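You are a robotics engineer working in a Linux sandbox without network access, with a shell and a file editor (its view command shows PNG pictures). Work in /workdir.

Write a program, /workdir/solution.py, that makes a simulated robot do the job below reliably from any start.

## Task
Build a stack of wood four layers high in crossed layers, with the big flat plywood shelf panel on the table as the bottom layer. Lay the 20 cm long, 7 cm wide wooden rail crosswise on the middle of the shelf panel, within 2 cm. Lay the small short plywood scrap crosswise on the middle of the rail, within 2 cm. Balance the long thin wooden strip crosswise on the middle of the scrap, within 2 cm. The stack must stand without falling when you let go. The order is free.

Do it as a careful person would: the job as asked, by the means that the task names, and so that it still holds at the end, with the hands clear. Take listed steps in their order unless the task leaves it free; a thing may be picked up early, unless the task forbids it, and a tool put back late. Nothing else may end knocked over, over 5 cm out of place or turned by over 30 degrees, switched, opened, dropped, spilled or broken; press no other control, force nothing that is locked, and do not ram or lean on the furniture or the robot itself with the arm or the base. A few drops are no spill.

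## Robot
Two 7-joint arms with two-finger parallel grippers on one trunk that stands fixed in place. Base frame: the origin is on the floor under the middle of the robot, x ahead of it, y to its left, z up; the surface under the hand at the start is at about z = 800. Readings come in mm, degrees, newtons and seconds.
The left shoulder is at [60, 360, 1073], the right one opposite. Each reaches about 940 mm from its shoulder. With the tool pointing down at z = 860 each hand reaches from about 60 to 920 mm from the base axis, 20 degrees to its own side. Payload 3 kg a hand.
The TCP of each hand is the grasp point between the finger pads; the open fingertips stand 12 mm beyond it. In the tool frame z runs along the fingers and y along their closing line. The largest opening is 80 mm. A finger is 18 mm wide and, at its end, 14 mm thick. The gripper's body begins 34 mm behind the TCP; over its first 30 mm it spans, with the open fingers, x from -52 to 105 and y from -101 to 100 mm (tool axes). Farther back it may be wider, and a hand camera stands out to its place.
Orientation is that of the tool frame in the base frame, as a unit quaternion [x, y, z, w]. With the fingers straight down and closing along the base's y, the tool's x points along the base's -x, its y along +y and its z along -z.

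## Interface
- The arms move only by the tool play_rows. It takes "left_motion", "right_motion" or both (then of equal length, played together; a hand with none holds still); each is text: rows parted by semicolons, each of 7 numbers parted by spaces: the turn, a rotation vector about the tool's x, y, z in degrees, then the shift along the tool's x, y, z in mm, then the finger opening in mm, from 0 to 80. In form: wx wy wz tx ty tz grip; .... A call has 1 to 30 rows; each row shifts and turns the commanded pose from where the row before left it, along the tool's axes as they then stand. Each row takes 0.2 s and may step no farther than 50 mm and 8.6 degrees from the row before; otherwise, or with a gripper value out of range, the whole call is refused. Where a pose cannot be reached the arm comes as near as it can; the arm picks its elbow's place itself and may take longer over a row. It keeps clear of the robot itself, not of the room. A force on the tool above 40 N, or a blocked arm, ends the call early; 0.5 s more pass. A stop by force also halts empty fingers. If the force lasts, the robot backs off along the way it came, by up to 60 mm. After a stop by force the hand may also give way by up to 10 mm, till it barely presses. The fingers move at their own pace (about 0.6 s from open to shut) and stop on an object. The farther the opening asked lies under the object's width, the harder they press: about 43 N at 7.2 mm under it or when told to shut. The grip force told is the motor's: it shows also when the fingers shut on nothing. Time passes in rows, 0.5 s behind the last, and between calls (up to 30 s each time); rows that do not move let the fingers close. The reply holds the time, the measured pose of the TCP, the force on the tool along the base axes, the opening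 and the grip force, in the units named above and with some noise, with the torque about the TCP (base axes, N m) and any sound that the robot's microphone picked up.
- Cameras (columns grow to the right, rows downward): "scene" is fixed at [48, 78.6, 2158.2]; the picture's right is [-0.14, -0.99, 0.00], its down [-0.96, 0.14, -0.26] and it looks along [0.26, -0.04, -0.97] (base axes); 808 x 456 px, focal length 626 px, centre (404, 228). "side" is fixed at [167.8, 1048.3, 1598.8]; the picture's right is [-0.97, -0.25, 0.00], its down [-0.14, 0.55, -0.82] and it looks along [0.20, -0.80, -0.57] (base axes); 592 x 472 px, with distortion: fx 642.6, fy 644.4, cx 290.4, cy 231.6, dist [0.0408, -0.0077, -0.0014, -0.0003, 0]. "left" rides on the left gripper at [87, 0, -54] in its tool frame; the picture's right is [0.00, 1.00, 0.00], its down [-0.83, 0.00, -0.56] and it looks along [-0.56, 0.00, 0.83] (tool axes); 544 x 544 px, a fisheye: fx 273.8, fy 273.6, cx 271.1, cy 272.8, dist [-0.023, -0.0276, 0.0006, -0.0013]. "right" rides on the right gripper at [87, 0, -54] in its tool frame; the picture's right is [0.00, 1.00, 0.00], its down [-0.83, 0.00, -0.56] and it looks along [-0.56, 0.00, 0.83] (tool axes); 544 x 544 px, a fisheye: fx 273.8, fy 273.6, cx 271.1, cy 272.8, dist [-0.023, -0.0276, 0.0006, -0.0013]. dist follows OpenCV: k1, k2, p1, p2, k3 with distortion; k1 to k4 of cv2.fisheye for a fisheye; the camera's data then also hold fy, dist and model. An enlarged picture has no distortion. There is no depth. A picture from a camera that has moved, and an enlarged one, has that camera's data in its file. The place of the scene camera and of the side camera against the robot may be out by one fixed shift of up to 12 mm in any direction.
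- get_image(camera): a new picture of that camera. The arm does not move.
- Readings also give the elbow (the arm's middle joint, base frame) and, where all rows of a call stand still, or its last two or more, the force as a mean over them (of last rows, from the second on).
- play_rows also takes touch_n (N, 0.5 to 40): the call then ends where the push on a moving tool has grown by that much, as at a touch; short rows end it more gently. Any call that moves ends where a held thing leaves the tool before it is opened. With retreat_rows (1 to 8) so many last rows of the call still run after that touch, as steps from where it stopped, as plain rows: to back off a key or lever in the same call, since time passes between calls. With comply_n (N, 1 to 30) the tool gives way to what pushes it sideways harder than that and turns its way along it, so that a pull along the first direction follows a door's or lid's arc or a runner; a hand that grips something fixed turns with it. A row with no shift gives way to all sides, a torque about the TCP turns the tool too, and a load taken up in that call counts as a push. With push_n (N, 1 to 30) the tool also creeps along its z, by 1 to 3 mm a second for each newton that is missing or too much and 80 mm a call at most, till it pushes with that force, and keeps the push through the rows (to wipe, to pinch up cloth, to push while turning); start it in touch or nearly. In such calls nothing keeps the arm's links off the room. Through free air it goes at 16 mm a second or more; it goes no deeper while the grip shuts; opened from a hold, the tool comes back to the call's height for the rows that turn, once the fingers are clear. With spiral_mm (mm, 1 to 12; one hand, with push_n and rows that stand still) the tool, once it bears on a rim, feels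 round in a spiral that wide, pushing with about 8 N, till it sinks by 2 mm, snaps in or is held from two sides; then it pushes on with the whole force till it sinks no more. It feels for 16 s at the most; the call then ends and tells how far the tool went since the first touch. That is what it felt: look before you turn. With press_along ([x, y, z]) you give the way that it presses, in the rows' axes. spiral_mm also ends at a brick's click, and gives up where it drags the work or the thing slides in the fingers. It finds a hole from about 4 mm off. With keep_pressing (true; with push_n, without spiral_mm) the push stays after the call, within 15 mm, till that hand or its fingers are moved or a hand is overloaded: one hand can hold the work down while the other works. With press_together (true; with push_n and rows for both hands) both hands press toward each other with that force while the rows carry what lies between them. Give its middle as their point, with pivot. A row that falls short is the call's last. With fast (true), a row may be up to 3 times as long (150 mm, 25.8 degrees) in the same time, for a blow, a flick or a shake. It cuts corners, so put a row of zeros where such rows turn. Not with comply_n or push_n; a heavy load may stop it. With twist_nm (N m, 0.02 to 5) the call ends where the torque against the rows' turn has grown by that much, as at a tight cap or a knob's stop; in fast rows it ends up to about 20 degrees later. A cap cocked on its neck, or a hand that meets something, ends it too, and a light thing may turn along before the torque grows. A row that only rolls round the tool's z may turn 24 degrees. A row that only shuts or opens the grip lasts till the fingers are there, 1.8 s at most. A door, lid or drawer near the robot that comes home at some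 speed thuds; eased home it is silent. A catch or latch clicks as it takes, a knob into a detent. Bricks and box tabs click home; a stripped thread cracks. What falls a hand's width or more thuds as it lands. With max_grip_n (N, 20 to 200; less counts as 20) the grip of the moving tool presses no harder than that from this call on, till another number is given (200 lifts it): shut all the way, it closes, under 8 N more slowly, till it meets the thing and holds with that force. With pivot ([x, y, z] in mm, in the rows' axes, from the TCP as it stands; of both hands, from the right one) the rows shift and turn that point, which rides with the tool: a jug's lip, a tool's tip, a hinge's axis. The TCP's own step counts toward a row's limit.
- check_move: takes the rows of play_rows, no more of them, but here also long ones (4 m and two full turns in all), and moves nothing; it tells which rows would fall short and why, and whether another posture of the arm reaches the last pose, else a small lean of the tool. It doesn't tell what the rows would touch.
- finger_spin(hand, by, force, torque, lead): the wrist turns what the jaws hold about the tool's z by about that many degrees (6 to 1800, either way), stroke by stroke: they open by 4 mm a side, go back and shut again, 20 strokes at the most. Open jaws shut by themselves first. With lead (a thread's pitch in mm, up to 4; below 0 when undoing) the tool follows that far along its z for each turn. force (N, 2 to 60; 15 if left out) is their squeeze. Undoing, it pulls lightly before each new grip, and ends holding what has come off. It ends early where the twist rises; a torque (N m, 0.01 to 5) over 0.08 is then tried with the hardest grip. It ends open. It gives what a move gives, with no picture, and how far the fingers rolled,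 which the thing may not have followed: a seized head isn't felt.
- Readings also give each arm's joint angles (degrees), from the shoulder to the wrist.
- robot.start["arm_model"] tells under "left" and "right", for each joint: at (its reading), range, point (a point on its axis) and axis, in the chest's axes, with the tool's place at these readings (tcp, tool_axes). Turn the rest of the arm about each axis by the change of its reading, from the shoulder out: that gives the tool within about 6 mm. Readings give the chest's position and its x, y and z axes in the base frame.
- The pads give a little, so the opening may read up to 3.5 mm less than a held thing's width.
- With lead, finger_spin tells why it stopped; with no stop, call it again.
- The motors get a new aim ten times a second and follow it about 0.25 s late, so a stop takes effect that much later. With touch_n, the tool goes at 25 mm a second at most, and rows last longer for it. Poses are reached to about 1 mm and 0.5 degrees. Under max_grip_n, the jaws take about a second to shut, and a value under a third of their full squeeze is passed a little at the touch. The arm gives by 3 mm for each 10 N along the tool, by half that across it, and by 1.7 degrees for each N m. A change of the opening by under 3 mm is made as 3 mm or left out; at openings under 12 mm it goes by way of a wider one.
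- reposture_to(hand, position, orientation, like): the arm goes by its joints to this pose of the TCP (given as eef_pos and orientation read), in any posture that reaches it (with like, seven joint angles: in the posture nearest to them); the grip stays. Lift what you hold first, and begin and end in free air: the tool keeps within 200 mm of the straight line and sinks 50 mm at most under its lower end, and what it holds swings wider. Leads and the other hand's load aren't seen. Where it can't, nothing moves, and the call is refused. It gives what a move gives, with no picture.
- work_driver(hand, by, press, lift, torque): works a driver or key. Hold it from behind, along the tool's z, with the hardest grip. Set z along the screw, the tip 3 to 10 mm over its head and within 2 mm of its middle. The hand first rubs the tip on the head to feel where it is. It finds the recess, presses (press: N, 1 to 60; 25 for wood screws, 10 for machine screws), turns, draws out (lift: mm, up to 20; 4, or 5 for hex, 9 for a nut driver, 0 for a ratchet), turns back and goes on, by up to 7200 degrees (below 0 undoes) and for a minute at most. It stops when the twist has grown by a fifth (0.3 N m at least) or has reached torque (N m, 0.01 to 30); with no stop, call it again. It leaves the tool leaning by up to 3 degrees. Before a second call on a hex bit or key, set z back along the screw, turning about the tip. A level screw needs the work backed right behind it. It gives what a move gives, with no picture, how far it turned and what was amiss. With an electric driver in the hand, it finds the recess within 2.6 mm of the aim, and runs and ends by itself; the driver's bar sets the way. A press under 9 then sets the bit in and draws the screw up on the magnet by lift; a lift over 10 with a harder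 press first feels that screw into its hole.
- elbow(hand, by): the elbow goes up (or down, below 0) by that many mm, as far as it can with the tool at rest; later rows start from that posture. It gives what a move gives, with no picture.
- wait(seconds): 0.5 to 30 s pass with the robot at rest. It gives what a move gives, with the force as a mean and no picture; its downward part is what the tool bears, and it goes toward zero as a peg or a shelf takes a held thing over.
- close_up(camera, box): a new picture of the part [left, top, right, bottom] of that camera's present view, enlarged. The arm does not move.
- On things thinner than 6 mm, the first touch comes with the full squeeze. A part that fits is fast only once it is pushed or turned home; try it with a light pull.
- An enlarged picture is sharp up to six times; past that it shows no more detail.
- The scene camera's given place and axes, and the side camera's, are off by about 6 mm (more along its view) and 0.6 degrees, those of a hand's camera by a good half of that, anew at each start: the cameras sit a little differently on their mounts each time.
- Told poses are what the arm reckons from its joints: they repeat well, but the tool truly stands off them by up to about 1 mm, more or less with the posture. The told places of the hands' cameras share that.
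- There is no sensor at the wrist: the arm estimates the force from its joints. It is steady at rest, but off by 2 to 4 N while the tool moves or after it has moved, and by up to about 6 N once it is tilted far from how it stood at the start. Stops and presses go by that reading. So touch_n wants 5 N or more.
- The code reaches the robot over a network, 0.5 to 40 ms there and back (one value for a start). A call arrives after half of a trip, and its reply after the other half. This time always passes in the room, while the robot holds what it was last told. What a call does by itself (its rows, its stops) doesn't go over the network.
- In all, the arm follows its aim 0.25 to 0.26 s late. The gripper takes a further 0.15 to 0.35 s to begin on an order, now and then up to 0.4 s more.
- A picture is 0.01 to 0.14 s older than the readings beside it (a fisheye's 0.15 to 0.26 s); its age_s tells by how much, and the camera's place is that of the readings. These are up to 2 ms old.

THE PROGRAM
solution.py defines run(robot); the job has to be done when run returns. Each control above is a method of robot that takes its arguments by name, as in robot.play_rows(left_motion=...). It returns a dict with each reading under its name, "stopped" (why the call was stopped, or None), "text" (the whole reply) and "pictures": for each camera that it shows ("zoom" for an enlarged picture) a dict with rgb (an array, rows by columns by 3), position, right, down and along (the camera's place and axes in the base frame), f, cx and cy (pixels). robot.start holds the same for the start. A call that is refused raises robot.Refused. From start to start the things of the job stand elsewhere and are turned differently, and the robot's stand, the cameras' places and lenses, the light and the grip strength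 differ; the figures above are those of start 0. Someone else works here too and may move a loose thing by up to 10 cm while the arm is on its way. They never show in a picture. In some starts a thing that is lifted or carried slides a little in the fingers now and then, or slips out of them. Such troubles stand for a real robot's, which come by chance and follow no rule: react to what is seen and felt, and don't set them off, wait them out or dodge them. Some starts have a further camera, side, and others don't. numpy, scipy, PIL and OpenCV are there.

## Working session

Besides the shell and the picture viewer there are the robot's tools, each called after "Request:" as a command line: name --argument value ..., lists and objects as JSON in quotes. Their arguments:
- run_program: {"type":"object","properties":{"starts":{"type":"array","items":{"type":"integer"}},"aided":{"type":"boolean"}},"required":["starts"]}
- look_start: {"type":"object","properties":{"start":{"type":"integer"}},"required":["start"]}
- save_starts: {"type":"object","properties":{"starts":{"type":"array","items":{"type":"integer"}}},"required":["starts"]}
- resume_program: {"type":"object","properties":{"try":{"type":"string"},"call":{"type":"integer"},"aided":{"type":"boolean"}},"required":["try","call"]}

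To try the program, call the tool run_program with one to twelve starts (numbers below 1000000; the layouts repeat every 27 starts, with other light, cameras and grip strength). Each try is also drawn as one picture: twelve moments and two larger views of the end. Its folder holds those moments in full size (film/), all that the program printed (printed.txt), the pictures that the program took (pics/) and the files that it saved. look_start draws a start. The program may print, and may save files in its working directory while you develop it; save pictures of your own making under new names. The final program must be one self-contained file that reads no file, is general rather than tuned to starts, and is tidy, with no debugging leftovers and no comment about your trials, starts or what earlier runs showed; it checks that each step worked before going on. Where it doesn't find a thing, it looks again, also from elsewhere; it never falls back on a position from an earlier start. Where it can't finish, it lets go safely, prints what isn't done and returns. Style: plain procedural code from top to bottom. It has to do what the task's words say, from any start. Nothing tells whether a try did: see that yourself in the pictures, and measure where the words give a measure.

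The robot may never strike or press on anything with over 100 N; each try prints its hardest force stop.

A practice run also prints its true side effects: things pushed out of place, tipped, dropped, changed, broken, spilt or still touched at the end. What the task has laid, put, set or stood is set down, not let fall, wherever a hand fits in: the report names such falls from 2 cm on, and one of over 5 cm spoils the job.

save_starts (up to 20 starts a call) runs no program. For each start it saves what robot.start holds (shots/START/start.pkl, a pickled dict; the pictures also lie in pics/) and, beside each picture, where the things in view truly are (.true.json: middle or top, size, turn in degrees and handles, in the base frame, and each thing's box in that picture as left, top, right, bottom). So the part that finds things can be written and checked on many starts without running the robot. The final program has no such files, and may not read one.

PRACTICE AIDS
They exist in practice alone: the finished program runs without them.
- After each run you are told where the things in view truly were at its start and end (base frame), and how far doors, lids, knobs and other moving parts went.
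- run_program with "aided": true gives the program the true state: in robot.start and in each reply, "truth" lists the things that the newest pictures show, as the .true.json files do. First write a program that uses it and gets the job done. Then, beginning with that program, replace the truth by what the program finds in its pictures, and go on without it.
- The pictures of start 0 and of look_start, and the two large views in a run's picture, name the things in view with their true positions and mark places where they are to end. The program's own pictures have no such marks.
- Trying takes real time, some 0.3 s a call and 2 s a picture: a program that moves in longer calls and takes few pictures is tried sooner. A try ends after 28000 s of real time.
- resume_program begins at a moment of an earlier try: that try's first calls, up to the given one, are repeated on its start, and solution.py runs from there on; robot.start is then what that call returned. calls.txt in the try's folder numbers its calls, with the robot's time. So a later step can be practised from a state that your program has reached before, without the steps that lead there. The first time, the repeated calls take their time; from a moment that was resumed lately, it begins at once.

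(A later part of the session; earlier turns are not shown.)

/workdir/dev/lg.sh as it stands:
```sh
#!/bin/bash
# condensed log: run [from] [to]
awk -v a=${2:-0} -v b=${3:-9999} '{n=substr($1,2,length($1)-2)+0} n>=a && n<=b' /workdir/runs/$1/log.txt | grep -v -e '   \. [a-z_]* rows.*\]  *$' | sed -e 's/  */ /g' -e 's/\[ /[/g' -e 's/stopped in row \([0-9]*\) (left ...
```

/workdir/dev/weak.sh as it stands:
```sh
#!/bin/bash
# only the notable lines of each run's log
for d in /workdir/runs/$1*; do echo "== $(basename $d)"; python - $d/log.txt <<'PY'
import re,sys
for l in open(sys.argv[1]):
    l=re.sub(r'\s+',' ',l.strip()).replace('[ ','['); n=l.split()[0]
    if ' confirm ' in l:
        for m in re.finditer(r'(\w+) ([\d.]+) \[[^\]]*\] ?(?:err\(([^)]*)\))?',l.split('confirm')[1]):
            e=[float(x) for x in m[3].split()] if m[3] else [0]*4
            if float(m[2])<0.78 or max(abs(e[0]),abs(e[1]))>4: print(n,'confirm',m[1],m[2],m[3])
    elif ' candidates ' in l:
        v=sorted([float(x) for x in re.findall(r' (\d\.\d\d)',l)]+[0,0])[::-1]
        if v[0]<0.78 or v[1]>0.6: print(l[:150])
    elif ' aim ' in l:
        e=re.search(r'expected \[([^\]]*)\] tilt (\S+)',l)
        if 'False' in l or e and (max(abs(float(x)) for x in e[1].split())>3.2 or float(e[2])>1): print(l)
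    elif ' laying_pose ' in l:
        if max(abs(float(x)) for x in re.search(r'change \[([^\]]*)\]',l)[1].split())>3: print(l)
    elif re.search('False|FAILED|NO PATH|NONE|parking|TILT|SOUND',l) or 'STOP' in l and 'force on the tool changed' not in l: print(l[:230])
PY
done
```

```bash
cd /workdir/dev && ./weak.sh 011 | head -80; echo ------; ./lg.sh 011_start69 | head -150
```

```text
== 011_start55
[14] candidates panel views 2 base 800 0.98[406 -167 809] 0.49 0.68[379 -167 809] 0.30 0.54[446 273 809]
[14] candidates rail views 2 base 800 0.86[372 137 810] 0.63[372 119 810] 0.05 0.39
[40] carry False
[53] candidates rail views 2 base 800 0.05 0.48 0.62[239 151 810]
[53] candidates rail views 2 base 818 0.67[380 104 827] 0.06
[53] candidates rail views 2 base 818 0.28 0.22 0.22
[53] candidates rail views 2 base 812
[66] confirm panel 0.95 -4.5 2.0 -0.2 -0.1
[66] confirm scrap 0.75 -3.9 2.2 0.0 -0.1
[66] survey True mount [-0.74, -0.83, 3.79, 0.01, 0.19, -0.43] panel [409. -170. 808.8] 90 err(-1.0 0.0 -0.2 0.0) | scrap [696.6 368.4 809. ] 0 err(-1.4 0.4 0.0 0.0) | strip [429.2 366.4 806. ] -0 err(-1.8 0.4 0.0 -0.0) | rail [37
[71] confirm rail 0.50 -1.3 -2.6 -0.6 0.2
[76] confirm rail 0.70 -0.4 -1.2 -0.6 0.2
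[82] confirm rail 0.54 13.7 30.6 0.4 0.2
[86] confirm rail 0.38 13.7 30.6 0.4 0.2
[86] inspect False
[86] slide False
[98] confirm rail 0.33 13.7 30.6 0.4 0.2
[98] candidates rail views 2 base 800 0.68[381 110 810] 0.21 0.07 0.05
[98] candidates rail views 2 base 818
[98] candidates rail views 2 base 818 0.24 0.30 0.40
[98] candidates rail views 2 base 812
[110] survey True mount [0.4, -1.41, 4.41, -0.05, 0.08, -0.38] panel [408.7 -169.3 808.8] 90 err(-1.3 0.7 -0.2 -0.1) | scrap [696.7 368.3 809. ] -0 err(-1.3 0.3 0.0 -0.1) | strip [429.8 366.5 806. ] -0 err(-1.2 0.5 0.0 -0.0) | rai
== 011_start61
[15] candidates scrap views 2 base 800 0.28 0.59[621 375 809]
[15] candidates scrap views 2 base 818 0.36
[15] candidates scrap views 2 base 819 0.48 0.31 0.26
[15] candidates scrap views 2 base 809
[15] candidates scrap views 2 base 810
[29] confirm strip 0.18 -1.0 -0.3 0.0 -0.1
[38] carry False
[52] candidates rail views 2 base 800 0.20 0.04
[64] confirm scrap 0.77 -0.5 -1.8 0.0 -0.1
[121] confirm strip 0.69 -0.5 8.9 0.0 -0.9
== 011_start65
[28] confirm strip 0.00 -0.8 -0.0 0.0 -0.1
[43] confirm panel 0.59 0.2 0.1 -0.2 -0.1
[43] inspect False
[43] carry False
[84] carry False
[96] confirm rail 0.63 0.2 0.6 0.1 0.6
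[96] candidates rail views 2 base 800 0.11
[96] candidates rail views 2 base 818 0.63[311 -189 827] 0.05 0.62[253 -46 827]
[96] candidates rail views 2 base 812 0.05 0.04
[96] candidates rail views 2 base 809 0.53[312 -190 825] 0.05 -0.05
[96] candidates rail views 2 base 803 -0.07
[96] candidates scrap views 2 base 800 0.37 0.00
[96] candidates scrap views 2 base 818
[96] candidates scrap views 2 base 812
[96] candidates scrap views 2 base 837 0.41 0.50 0.62[258 -191 846] 0.51[368 -199 846]
[109] confirm panel 0.99 -0.3 4.3 -0.2 0.1
[109] confirm rail 0.65 -0.0 3.2 0.1 0.8
[109] candidates rail views 4 base 800
[109] candidates rail views 4 base 818 0.65[311 -187 827] 0.11
[109] candidates rail views 4 base 812
[109] candidates rail views 4 base 809 0.53[311 -188 824]
[109] candidates rail views 4 base 803
[115] confirm rail 0.67 0.2 1.2 0.1 0.8
[115] candidates rail views 5 base 800 0.25
[115] candidates rail views 5 base 818 0.67[311 -189 827] 0.05 0.12 0.52[253 -45 827]
[115] candidates rail views 5 base 812
[115] candidates rail views 5 base 809 0.55[312 -190 826]
[115] candidates rail views 5 base 803
[121] confirm rail 0.76 0.2 1.2 0.1 0.6
[121] survey True mount [-0.72, -3.95, 3.68, -0.07, -0.04, -0.28] panel [313. -190.1 808.8] 85 err(0.0 1.9 -0.2 0.2) | strip [477.3 267.2 806. ] -0 err(-0.7 0.2 0.0 -0.1) | scrap [356.3 85.2 818.1] 154 err(0.3 1.2 1.1 -0.5) TILT 2
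[132] aim True true held-expected [0.7 0.2 0.2] tilt 7
[146] . play_rows rows 15 [480.8 268.9 823.8 -44.7 0.1 -0.1] F [0.3 -1.3 0.7] gap 3.0 elb 29 q [36 12 -22 150 13 20 -42] STOP stopped in row 4 (left hand): the force on the tool passed its limit at 40 N (the readings are from afte
[147] slide False
[161] confirm strip 0.32 21.8 53.9 0.0 0.1
[161] confirm rail 0.69 0.3 0.7 0.1 0.8
[161] candidates rail views 2 base 800 0.01
[161] candidates rail views 2 base 818 0.69[311 -189 827] 0.20 0.57[254 -44 827] 0.46
[161] candidates rail views 2 base 855 0.44 0.33 0.25
[161] candidates rail views 2 base 809 0.73[311 -188 830] 0.09
[161] candidates rail views 2 base 846 0.70[309 -173 860]
[174] confirm panel 0.99 -1.4 4.2 -0.2 0.2
[174] confirm rail 0.76 -1.3 3.7 2.7 -0.6
[174] survey True mount [-0.62, -3.98, 3.58, -0.06, -0.09, -0.33] panel [313.2 -190.7 808.8] 85 err(0.2 1.3 -0.2 0.3) | scrap [313.1 -186.9 845.6] -94 err(1.1 1.1 0.6 0.8) | rail [309.7 -186.3 829.7] 174 err(-1.3 3.7 2.7 -0.6) TIL
[174] parking [550. -200. 816.1 -90. 8. 0. ]
[180] confirm rail 0.74 1.2 2.3 0.2 0.1
------
[14] confirm 
[14] candidates panel views 2 base 800 0.82[656 -168 809] 0.25 0.31 0.23 0.21
[14] candidates rail views 2 base 800 0.93[612 168 810] 0.06 0.44 0.29
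[14] candidates scrap views 2 base 800 0.47 0.73[244 -167 809]
[14] candidates scrap views 2 base 818 0.03
[14] candidates scrap views 2 base 819 0.53[651 172 828] 0.39 0.22
[14] candidates scrap views 2 base 809 
[14] candidates scrap views 2 base 810 0.42 0.13 0.32
[14] candidates strip views 2 base 800 0.56[655 305 806] 0.11
[14] candidates strip views 2 base 818 0.39
[14] candidates strip views 2 base 819 0.40 0.43
[14] candidates strip views 2 base 818 0.31 0.33 0.19 0.17 0.18
[14] candidates strip views 2 base 809 
[14] candidates strip views 2 base 810 
[14] candidates strip views 2 base 809 0.04 0.13
[26] confirm panel 0.81 [659.8 -168.4 808.8] err(-0.2 1.6 -0.2 -0.2) | rail 0.96 [617.3 166.8 809.5] err(-0.7 -0.2 0.5 0.5) | scrap 0.66 [247.7 -164.8 809. ] err(-617.3 -520.8 0.0 -41.7)
[26] candidates scrap views 4 base 800 0.37 0.33 0.81[864 359 809] 0.17
[26] candidates strip views 4 base 800 0.91[657 305 806] 0.17
[26] survey True mount [-0.57, 0.15, 5.97, -0.28, -0.06, 0.27] panel [660.5 -167.7 808.8] 90 err(0.5 2.3 -0.2 -0.1) | rail [618.1 167.3 809.5] 0 err(0.1 0.3 0.5 0.4) | scrap [864.1 356.5 809. ] 0 err(-0.9 0.5 0.0 0.5) | strip [657.6 305.4 806. ] 0 err(-0.4 1.4
[26] plan_step rail cost 0.09 strain 0.01 [600.1 167.2 815.7 0.4 -5. 0. ] shift None
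[28] confirm rail 1.00 [617.5 168.1 809.5] err(-0.5 1.1 0.5 0.0)
[28] plan_step rail cost 0.05 strain 0.01 [599.5 168.1 815.7 0. -5. 0. ] shift None
[32] take held [-17. 0.2 7.4]
[34] aim False true held-expected [-0.4 -1. -0.9] tilt 0
[34] parking [622. 190. 815.7 -0. -5. 0. ]
[36] . play_rows rows 30 touch [622.7 189.1 815.3 0.1 -5.2 0.2] F [0.5 -1.6 0.7] gap 69.9 elb 60 STOP touch 28
[38] carry False
[51] confirm panel 0.89 [659.3 -167.8 808.8] err(-0.7 2.2 -0.2 0.1) | rail 0.96 [640.4 189.2 809.5] err(-0.6 0.2 0.5 0.1) | scrap 0.49 [864.1 356.5 809. ] err(-0.9 0.5 0.0 0.5) | strip 0.79 [658.1 304.8 806. ] err(0.1 0.8 0.0 0.1)
[51] candidates scrap views 2 base 800 0.22 0.57[262 -181 809]
[51] candidates scrap views 2 base 818 0.04
[51] candidates scrap views 2 base 819 0.49
[51] candidates scrap views 2 base 812 0.47 0.35 0.40
[51] candidates scrap views 2 base 809 
[51] candidates scrap views 2 base 810 0.39
[51] candidates scrap views 2 base 803 0.39
[64] confirm panel 0.75 [657.8 -168.1 808.8] err(-2.2 1.9 -0.2 0.3) | rail 0.94 [636.8 190.2 809.5] err(-4.2 1.2 0.5 0.2) | strip 0.70 [652.9 305.9 806. ] err(-5.1 1.9 0.0 0.5) | scrap 0.37 [257.5 -183.5 809. ] err(-607.5 -539.5 0.0 -43.0)
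[64] candidates scrap views 4 base 800 0.32 0.25 0.16 0.18 0.05
[64] candidates scrap views 4 base 818 
[64] candidates scrap views 4 base 819 0.17 0.53[677 194 828] 0.31 0.45 0.29
[64] candidates scrap views 4 base 812 0.44 0.31 0.36
[64] candidates scrap views 4 base 809 
[64] candidates scrap views 4 base 810 0.09 0.29 0.38 0.21 0.23
[64] candidates scrap views 4 base 803 0.22
[70] confirm panel 0.71 [658. -168. 808.8] err(-2.0 2.0 -0.2 0.2) | rail 0.91 [637.4 190.8 809.5] err(-3.6 1.8 0.5 0.2) | strip 0.78 [653.8 307.2 806. ] err(-4.2 3.2 0.0 0.4)
[70] candidates scrap views 5 base 800 0.32 0.22 0.16 0.18
[70] candidates scrap views 5 base 818 
[70] candidates scrap views 5 base 819 0.41 0.31 0.30 0.24 0.01
[70] candidates scrap views 5 base 812 0.35 0.17 0.27 0.19
[70] candidates scrap views 5 base 809 
[70] candidates scrap views 5 base 810 0.11 -0.02
[70] candidates scrap views 5 base 803 
[78] confirm panel 0.73 [658. -167.6 808.8] err(-2.0 2.4 -0.2 0.2) | rail 0.89 [637.3 191.1 809.5] err(-3.7 2.1 0.5 0.3) | strip 0.79 [653.8 307.2 806. ] err(-4.2 3.2 0.0 0.3)
[78] candidates scrap views 6 base 800 0.34 0.22 0.20 0.18
[78] candidates scrap views 6 base 818 
[78] candidates scrap views 6 base 819 0.35 0.30 0.22 0.32 0.01
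[78] candidates scrap views 6 base 812 0.31 0.25 0.19
[78] candidates scrap views 6 base 809 
[78] candidates scrap views 6 base 810 0.12 0.07
[78] candidates scrap views 6 base 803 
[84] confirm panel 0.71 [658. -167.2 808.8] err(-2.0 2.8 -0.2 0.3) | rail 0.77 [637.6 191. 809.5] err(-3.4 2.0 0.5 0.8) | strip 0.81 [653.8 307.5 806. ] err(-4.2 3.5 0.0 0.3)
[84] candidates scrap views 7 base 800 0.34 0.18 0.22 0.29 0.20
[84] candidates scrap views 7 base 818 
[84] candidates scrap views 7 base 819 0.37 0.30 0.24 0.25 0.36
[84] candidates scrap views 7 base 812 0.28 0.28 0.18 0.24
[84] candidates scrap views 7 base 809 
[84] candidates scrap views 7 base 810 0.20
[84] candidates scrap views 7 base 803 
[90] confirm panel 0.74 [657.6 -167.4 808.8] err(-2.4 2.6 -0.2 0.3) | rail 0.74 [637.2 191.6 809.5] err(-3.8 2.6 0.5 0.2) | strip 0.76 [653.4 307.3 806. ] err(-4.6 3.3 0.0 0.4)
[90] candidates scrap views 8 base 800 0.25 0.13 0.24 0.21
[90] candidates scrap views 8 base 818 
[90] candidates scrap views 8 base 819 0.32 0.30 0.25 0.30 0.20
[90] candidates scrap views 8 base 812 0.32 0.23 0.23 0.18
[90] candidates scrap views 8 base 809 
[90] candidates scrap views 8 base 810 0.23
[90] candidates scrap views 8 base 803 0.23
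[90] survey False mount [-0.45, 0.14, 2.42, -0.03, 0.1, 0.13] panel [657.6 -167.4 808.8] 90 err(-2.4 2.6 -0.2 0.3) | rail [637.2 191.6 809.5] 0 err(-3.8 2.6 0.5 0.2) | strip [653.4 307.3 806. ] 0 err(-4.6 3.3 0.0 0.4) MISSING scrap [[865.0, 356.0, 809.0], 180.
```

```bash
cd /workdir/dev && wc -l *.py && cat c_act.py
```

```text
   406 a_vision.py
   288 b_plan.py
   372 c_act.py
    51 collect.py
    12 crop.py
    21 ds.py
    32 ev.py
    34 f2.py
    13 f3.py
    21 f4.py
    11 f5.py
     8 f6.py
    22 f7.py
     8 f8.py
    25 feat.py
    28 head0.py
    26 lay.py
    35 mkset.py
    14 mont.py
    24 show.py
    53 ste.py
    11 summ.py
    14 summ2.py
    11 t1.py
    21 t10.py
     9 t11.py
    17 t12.py
    18 t2.py
    16 t3.py
    23 t4.py
    18 t5.py
    29 t6.py
    27 t7.py
    22 t8.py
    33 t9.py
    13 v0.py
   213 vis.py
    18 y_drop.py
    74 z_dev.py
  2091 total


# ---------------------------------------------------------------- moving

def read_hand(reply, side="left"):
    return hand_pose(np.array(reply[side + "_eef_pos"]), Rotation.from_quat(reply[side + "_orientation"]).as_matrix())


def move(bot, waypoints, gap, step=30, side="left", **options):
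    """Takes a hand through the waypoints. False if it was stopped on the way."""
    hands = [read_hand(bot.reply, side)]
    for waypoint in waypoints:
        change = waypoint - hands[-1]
        count = int(max(np.linalg.norm(change[:3]) / step, np.linalg.norm(change[3:]) / 6.5)) + 1
        hands.extend(np.linspace(hands[-1], waypoint, count + 1)[1:])
    hands = np.array(hands + hands[-1:] * 2)
    axes = hand_axes(hands)
    turns = Rotation.from_matrix(axes[:-1].transpose(0, 2, 1) @ axes[1:]).as_rotvec(degrees=True)
    shifts = np.einsum("ni,nij->nj", np.diff(hands[:, :3], axis=0), axes[:-1])
    rows = [" ".join(f"{value:.3f}" for value in (*w, *t, gap)) for w, t in zip(turns, shifts)]
    for first in range(0, len(rows), 30):
        bot.reply = bot.robot.play_rows(**{side + "_motion": ";".join(rows[first:first + 30])}, **options)
        bot.hand = read_hand(bot.reply)
        if bot.reply["stopped"]:
            return False
    return True


def grip(bot, gap):
    """Sets the fingers and gives the opening that they came to."""
    move(bot, [bot.hand] * 3, gap)
    return bot.reply["left_finger_gap"]


def travel(bot, goal, gap, name=None, held=None):
    """Goes round the clutter to a hand pose, with the piece `name` at the pose `held` in the tool's axes."""
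    load, width = (underside(name, held), SIZE[name][1]) if name else (np.empty((0, 3)), gap)
    path = plan_path(bot, bot.hand, goal, width, without(bot.poses, name), load)
    if path is None:
        return False
    for waypoint in path:
        room = forearm_room(bot, arm_posture(np.linspace(bot.hand, waypoint, 20))).min()
        # The elbow swings out as the hand moves; close to the clutter it is brought back up every little way.
        stops = 1 + (room < 80) * int(np.linalg.norm((waypoint - bot.hand) * [1, 1, 1, 3, 3, 3]) / 130)
        for stop in np.linspace(bot.hand, waypoint, stops + 1)[1:]:
            if not move(bot, [stop], gap, 20 if name else 35):
                return False
            swing = np.linalg.norm(arm_posture(bot.hand[None]).elbow[0] - bot.reply["left_elbow"])
            if swing > np.clip(0.4 * room, 20, 70):
                bot.reply = bot.robot.elbow(hand="left", by=100)
                bot.hand = read_hand(bot.reply)
    return np.linalg.norm(bot.hand[:3] - goal[:3]) < 10


def feel_down(bot, depth, gap):
    """Lowers the hand slowly. True if it met something within the depth."""
    return not move(bot, [raised(bot.hand, -depth)], gap, 1.5, touch_n=6)


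def rise(bot, by, gap):
    return move(bot, [raised(bot.hand, by)], gap, 12)


# ---------------------------------------------------------------- looking

def snap(bot):
    picture = bot.robot.get_image(camera="left")["pictures"]["left"]
    return make_view(picture, bot.hand[:3], hand_axes(bot.hand), bot.reply["left_finger_gap"])


def eye_poses(eyes, yaws, pitches):
    """Hand poses that put the camera at the eyes."""
    hands = np.column_stack([eyes, yaws, pitches, np.zeros(len(eyes))])
    hands[:, :3] -= hand_axes(hands) @ CAMERA_ON_TOOL
    return hands


def station(bot, x, y, yaw):
    """Three views from high over a place, or from as near to it as the arm reaches; none if it cannot get there."""
    x, y = np.array([x, y]) + bot.begun * bot.random.uniform(-30, 30, 2)
    ways = lattice(np.arange(0, 0.8, 0.02), [0, -15])
    eyes = np.array([x, y, TABLE + 470]) + ways[:, :1] * (SHOULDER - [x, y, SHOULDER[2]])
    hands = eye_poses(eyes, np.full(len(ways), yaw), ways[:, 1])
    middle = hands[np.argmax(arm_posture(hands).reach < 670)]
    corners = [middle + np.append(29 * turn(UP, angle)[:, 0], [0, 0, 0]) for angle in (45, 165, 285)]
    views = [snap(bot) for corner in corners if travel(bot, corner, 0)]
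    if len(views) < 3:
        return []
    blank_clutter(views[0], views[1:], bot.mount, bot.ceiling)
    return [views]


def confirm(bot, views, names):
    """Refits the named pieces to the views. Gives each one's likeness, and keeps the poses borne out."""
    marks = {}
    for name in names:
        others, (centre, axes) = without(bot.poses, name), bot.poses[name]
        slack = FLAT if is_flat(bot.poses[name]) else ANY_WAY
        found = []
        for shift in (np.zeros(3), *(8 * SIDES), *(18 * SIDES)):
            pose = fit(views, bot.mount, {name: (centre + axes @ shift, axes)}, others, slack)[0][name]
            mark = np.nan_to_num(likeness(views, bot.mount, name, pose, others, bot.redness))
            found.append((mark - np.linalg.norm(pose[0] - centre) / 200, mark, pose))
            if mark > 0.85:
                break
        _, marks[name], pose = max(found, key=lambda entry: entry[0])
        if marks[name] > CONVINCING:
            bot.poses[name] = pose
    return marks


def rests(name, pose, poses):
    """Whether a piece could lie so: clear of the others, and borne by the bench or by them."""
    foot = underside(name, pose)
    if any(box_distance(foot + SIZE[name][2] / 2 * pose[1][:, 2], *other).min() < -3 for other in poses.items()):
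        return False
    on_bench = abs(foot[:, 2].min() - TABLE) < 5
    on_piece = any(overlap(name, pose, *other) > 0 and box_distance(foot, *other).min() < 10 for other in poses.items())
    return on_bench or on_piece if is_flat(pose) else on_piece and foot[:, 2].min() > TABLE - 5


def candidates(bot, views, name, proposals, slack):
    """(likeness, pose) for each proposal that fits to a place where a piece could lie."""
    found = []
    for proposal in proposals:
        fitted, mount = fit(views, bot.mount, {name: proposal}, bot.poses, slack, (10, 6, 4, 3), not bot.poses)
        pose = fitted[name]
        if rests(name, pose, bot.poses) and headroom(views, mount, name, pose, bot.ceiling) > 0.7:
            mark = np.nan_to_num(likeness(views, mount, name, pose, bot.poses, bot.redness))
            found.append((mark - 0.1 * (slack is ANY_WAY), pose))
    return found


def search(bot, views, name, on_bench):
    """The likeliest pose of a piece, as (likeness, pose): flat on the bench, else on another piece, else leaning."""
    found = [(0, None)] + candidates(bot, views, name, on_bench, FLAT)
    supports = [(top_of(other, pose), pose[0], SIZE[other][0] + SIZE[name][0] + 60)
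                for other, pose in bot.poses.items() if is_flat(pose) and name != "panel"]
    for sunk, slack in ((0, FLAT), (9, ANY_WAY)):
        for top, centre, span in supports:
            if max(mark for mark, _ in found) < 0.8 and top < bot.ceiling - 20:
                found += candidates(bot, views, name, propose(views, bot.mount, top - sunk, centre, span)[name], slack)
    return max(found, key=lambda entry: entry[0])


def find_pieces(bot, stations):
    """Keeps the poses that the views bear out and searches for the other pieces. True if all four are sure."""
    views = [views[0] for views in stations]
    if not views:
        return False
    if bot.poses and not bot.begun:
        calibrate(bot, views)
    marks = confirm(bot, views, list(bot.poses))
    bot.poses = {name: pose for name, pose in bot.poses.items() if marks[name] > SURE}
    on_bench = propose(views, bot.mount, TABLE) if len(bot.poses) < len(LAYERS) else {}
    for name in LAYERS:
        if name not in bot.poses:
            marks[name], pose = search(bot, views, name, on_bench[name])
            if marks[name] > CONVINCING:
                bot.poses[name] = pose
                calibrate(bot, views)
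    return min(marks.values()) > SURE


def calibrate(bot, views):
    """Refines the camera's mount together with the pieces that lie flat, and notes the colour of the wood."""
    flat = {name: pose for name, pose in bot.poses.items() if is_flat(pose)}
    flat, bot.mount = fit(views, bot.mount, flat, bot.poses, FLAT, (6, 4, 3), calibrate=True)
    bot.poses.update(flat)
    if "panel" in bot.poses:
        bot.redness = panel_redness(views, bot.mount, bot.poses)


def survey(bot):
    """Finds all the pieces and maps the clutter. False if a piece is nowhere to be seen."""
    bot.ceiling = max([TABLE + 20] + [top_of(*piece) for piece in bot.poses.items()]) + 30
    stations = station(bot, 330, 280, 0) + station(bot, 330, -60, 20)
    find_pieces(bot, stations)
    x, y = max((pose[0][:2] for pose in bot.poses.values()), key=lambda xy: xy[0], default=(600, 250))
    x, y = (x, y) if len(bot.poses) == len(LAYERS) else (x + 150, max(y, 250))
    stations += station(bot, x - 110, y - 50, 10) + station(bot, x, y + 120, -90)
    sure = find_pieces(bot, stations)
    for place in ((500, 450, -45), (250, 100, 0), (750, 200, -90), (500, -100, 0)):
        if sure or len(bot.poses) == len(LAYERS) and len(stations) > 5:
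            break
        bot.ceiling += 10 * (len(bot.poses) < len(LAYERS))
        stations += station(bot, *place)
        sure = find_pieces(bot, stations)
    if len(bot.poses) < len(LAYERS):
        return False
    calibrate(bot, sum(stations, []))
    bot.clutter, bot.bench = map_room(stations, bot.mount, bot.poses)
    return True


def inspect(bot, point, names):
    """Looks at a place from its two sides. True if the named pieces lie about where they were thought to."""
    views = []
    for side in (-1, 1):
        ways = lattice(np.arange(-120, 61, 30), np.arange(-60, 121, 30), [0, 60, 130, 210], [0, -15])
        hands = eye_poses(point + [-100, 65 * side, 230] + ways[:, :3], np.zeros(len(ways)), ways[:, 3])
        cost = strain(bot, hands, 0, bot.poses, close=False) + np.linalg.norm(ways * [1, 1, 1, 2], axis=1) / 300
        if travel(bot, hands[cost.argmin()], 0):
            views.append(snap(bot))
    return bool(views) and min(confirm(bot, views, names).values()) > 0.66


# ---------------------------------------------------------------- handling the pieces

def approach(bot, name, goal, loose):
    """Hovers over the piece to be handled next and looks at it. Gives the plan, or None if things have changed."""
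    looked_at, inspected = None, False
    for _ in range(5):
        plan = plan_step(bot, name, goal, bot.hand, loose)
        if plan is None:
            return None
        hover = raised(plan.hand, HOVER)
        near = np.linalg.norm((hover - bot.hand) * [1, 1, 1, 3, 3, 3]) < 60
        if not travel(bot, hover, plan.gap):
            return None
        if looked_at == plan.name and (near or inspected):
            return plan
        pose = bot.poses[plan.name]
        beside = [other for other in loose if overlap(other, bot.poses[other], plan.name, pose) > -60]
        inspected = confirm(bot, [snap(bot)], beside)[plan.name] < SURE
        if inspected and not inspect(bot, pose[0], [plan.name]):
            return None
        looked_at = plan.name
    return None


def slide(bot, plan):
    """Presses lightly on a piece's top and drags it along."""
    touched = move(bot, [raised(plan.hand, 8)], 0, 5, touch_n=7) and feel_down(bot, 14, 0)
    slid = touched and abs(bot.hand[2] - plan.hand[2]) < 6
    if slid:
        pressed = raised(bot.hand, -2)
        follow = {} if is_flat(bot.poses[plan.name]) else {"push_n": 7, "press_along": (-UP @ hand_axes(pressed)).tolist()}
        slid = move(bot, [pressed, pressed + np.append(plan.shift, [0, 0, 0])], 0, 5, **follow)
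        bot.poses[plan.name] = slid_by(plan.name, bot.poses, plan.shift)
    rise(bot, plan.hand[2] + HOVER - bot.hand[2], 0)
    return slid and (confirm(bot, [snap(bot)], [plan.name])[plan.name] > SURE
                     or inspect(bot, bot.poses[plan.name][0], [plan.name]))


def holding(bot, name):
    return abs(bot.reply["left_finger_gap"] - SIZE[name][1]) < 5 and bot.reply["left_gripper_force"] > 10


def in_room(held, hand):
    return hand[:3] + hand_axes(hand) @ held[0], hand_axes(hand) @ held[1]


def in_hand(pose, hand):
    return (pose[0] - hand[:3]) @ hand_axes(hand), hand_axes(hand).T @ pose[1]


def take(bot, plan):
    """Grips a piece and lifts it. Gives its pose in the tool's axes, or None if the hand is empty."""
    name, pose = plan.name, bot.poses[plan.name]
    move(bot, [plan.hand + np.append(25 * pose[1][:, 2], [0, 0, 0]), plan.hand], plan.gap, 3, touch_n=7)
    if bot.hand[2] < plan.hand[2] + 4:
        grip(bot, 0)
    if not holding(bot, name) or bot.hand[2] > plan.hand[2] + 4:
        grip(bot, plan.gap)
        rise(bot, HOVER, plan.gap)
        return None
    held = in_hand(pose, bot.hand)
    rise(bot, max(TABLE + CARRY_HEIGHT - underside(name, pose)[:, 2].min(), LAST_STEP), 0)
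    return held


def laying_pose(hand, held, goal):
    """The hand pose, near the given one, that brings the held piece to the goal."""
    axes = [goal[1] @ turn(UP, flip) @ held[1].T for flip in (0, 180)]
    axes = max(axes, key=lambda a: np.trace(a.T @ hand_axes(hand)))
    return hand_pose(goal[0] - axes @ held[0], axes)


def let_go(bot, name):
    """Lowers a held piece till it rests on something and lifts the hand off. False if it had lost the piece."""
    laid = holding(bot, name) and feel_down(bot, bot.hand[2] - TABLE, 0) and holding(bot, name)
    grip(bot, opening(name))
    rise(bot, HOVER + 10, opening(name))
    return laid


def aim(bot, name, held, lay, support):
    """Looks at the held piece over its support. Gives the hand pose to lay it with, or None if the support has gone."""
    views, carried = [snap(bot)], in_room(held, bot.hand)
    near, far = (fit(views, bot.mount, {name: carried}, {}, HELD, windows)[0][name] for windows in ((3, 3), (14, 7, 3)))
    marks = [np.nan_to_num(likeness(views, bot.mount, name, pose, {}, bot.redness)) for pose in (near, far)]
    if marks[0] < CONVINCING and marks[1] > SURE:
        carried = far
    others = {**without(bot.poses, support), name: carried}
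    below = fit(views, bot.mount, {support: bot.poses[support]}, others, FLAT, (5, 3))[0][support]
    shares = edge_support(views, bot.mount, support, below, others)
    shares = shares[np.isfinite(shares)]
    if len(shares) and shares.mean() < 0.5 and support not in bot.doubted:
        bot.doubted.add(support)
        return None
    lay = laying_pose(lay, in_hand(carried, bot.hand), goal_of(name, bot.poses))
    return lay if strain(bot, lay[None], opening(name), without(bot.poses, name))[0] < BEARABLE else None


def carry(bot, plan, goal, support):
    """Takes a piece to its goal, on the support if it has one, and lays it there. False if that went amiss."""
    name = plan.name
    held = take(bot, plan)
    if held is None:
        return False
    there = holding(bot, name) and travel(bot, raised(plan.lay, LAST_STEP if support else CARRY_HEIGHT), 0, name, held)
    if there and support and holding(bot, name):
        lay = aim(bot, name, held, plan.lay, support)
        there = lay is not None and move(bot, [raised(lay, LAST_STEP)], 0, 5)
    if not there and holding(bot, name):
        goal, lay = parking(bot, name, plan.hold[None])
        if goal is not None:
            travel(bot, raised(lay, CARRY_HEIGHT), 0, name, held)
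    laid = let_go(bot, name)
    if laid and goal is not None:
        bot.poses[name] = goal
    else:
        del bot.poses[name]
    return there and laid and inspect(bot, goal[0], LAYERS[:LAYERS.index(name) + 1] if support else [name])


# ---------------------------------------------------------------- the job

def build(bot):
    """Works until the stack is seen to stand. Gives what is not done, or None."""
    known, setbacks = False, 0
    for _ in range(40):
        if not known and not survey(bot):
            return "could not find the " + " and the ".join(name for name in LAYERS if name not in bot.poses)
        name = next((name for name in LAYERS[1:] if not in_place(name, bot.poses)), None)
        if name is None:
            return None
        if setbacks > 10:
            break
        loose, support = LAYERS[LAYERS.index(name):], LAYERS[LAYERS.index(name) - 1]
        goal, obstacle = goal_of(name, bot.poses), in_the_way(name, bot.poses)
        if obstacle:
            name, support, goal = obstacle, None, parking(bot, obstacle, holds_of(obstacle))[0]
        plan = approach(bot, name, goal, loose) if goal else None
        bot.begun = True
        if plan is None:
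            known = False
        elif plan.shift is not None:
            known = slide(bot, plan)
        else:
            known = carry(bot, plan, goal, support)
        setbacks += not known
    return "could not lay the " + name


def run(robot):
    bot = SimpleNamespace(robot=robot, reply=robot.start, hand=read_hand(robot.start), mount=np.zeros(6), poses={},
                          redness=np.nan, ceiling=None, clutter=np.full((2, 2, 2), 999.0), bench=None, begun=False,
                          doubted=set(), random=np.random.default_rng(0))
    right = read_hand(bot.reply, "right")
    right[2] = bot.hand[2] = HIGH
    move(bot, [bot.hand], 0)
    move(bot, [right, np.array([330, -620, HIGH, 0, 0, 0])], 0, side="right")
    try:
        missing = build(bot)
    except robot.Refused as refusal:
        missing = f"the stack is unfinished, as a call was refused ({refusal})"
        for name in LAYERS[1:]:
            if holding(bot, name):
                let_go(bot, name)
    print("Not done: " + missing if missing else "The stack stands.")
```

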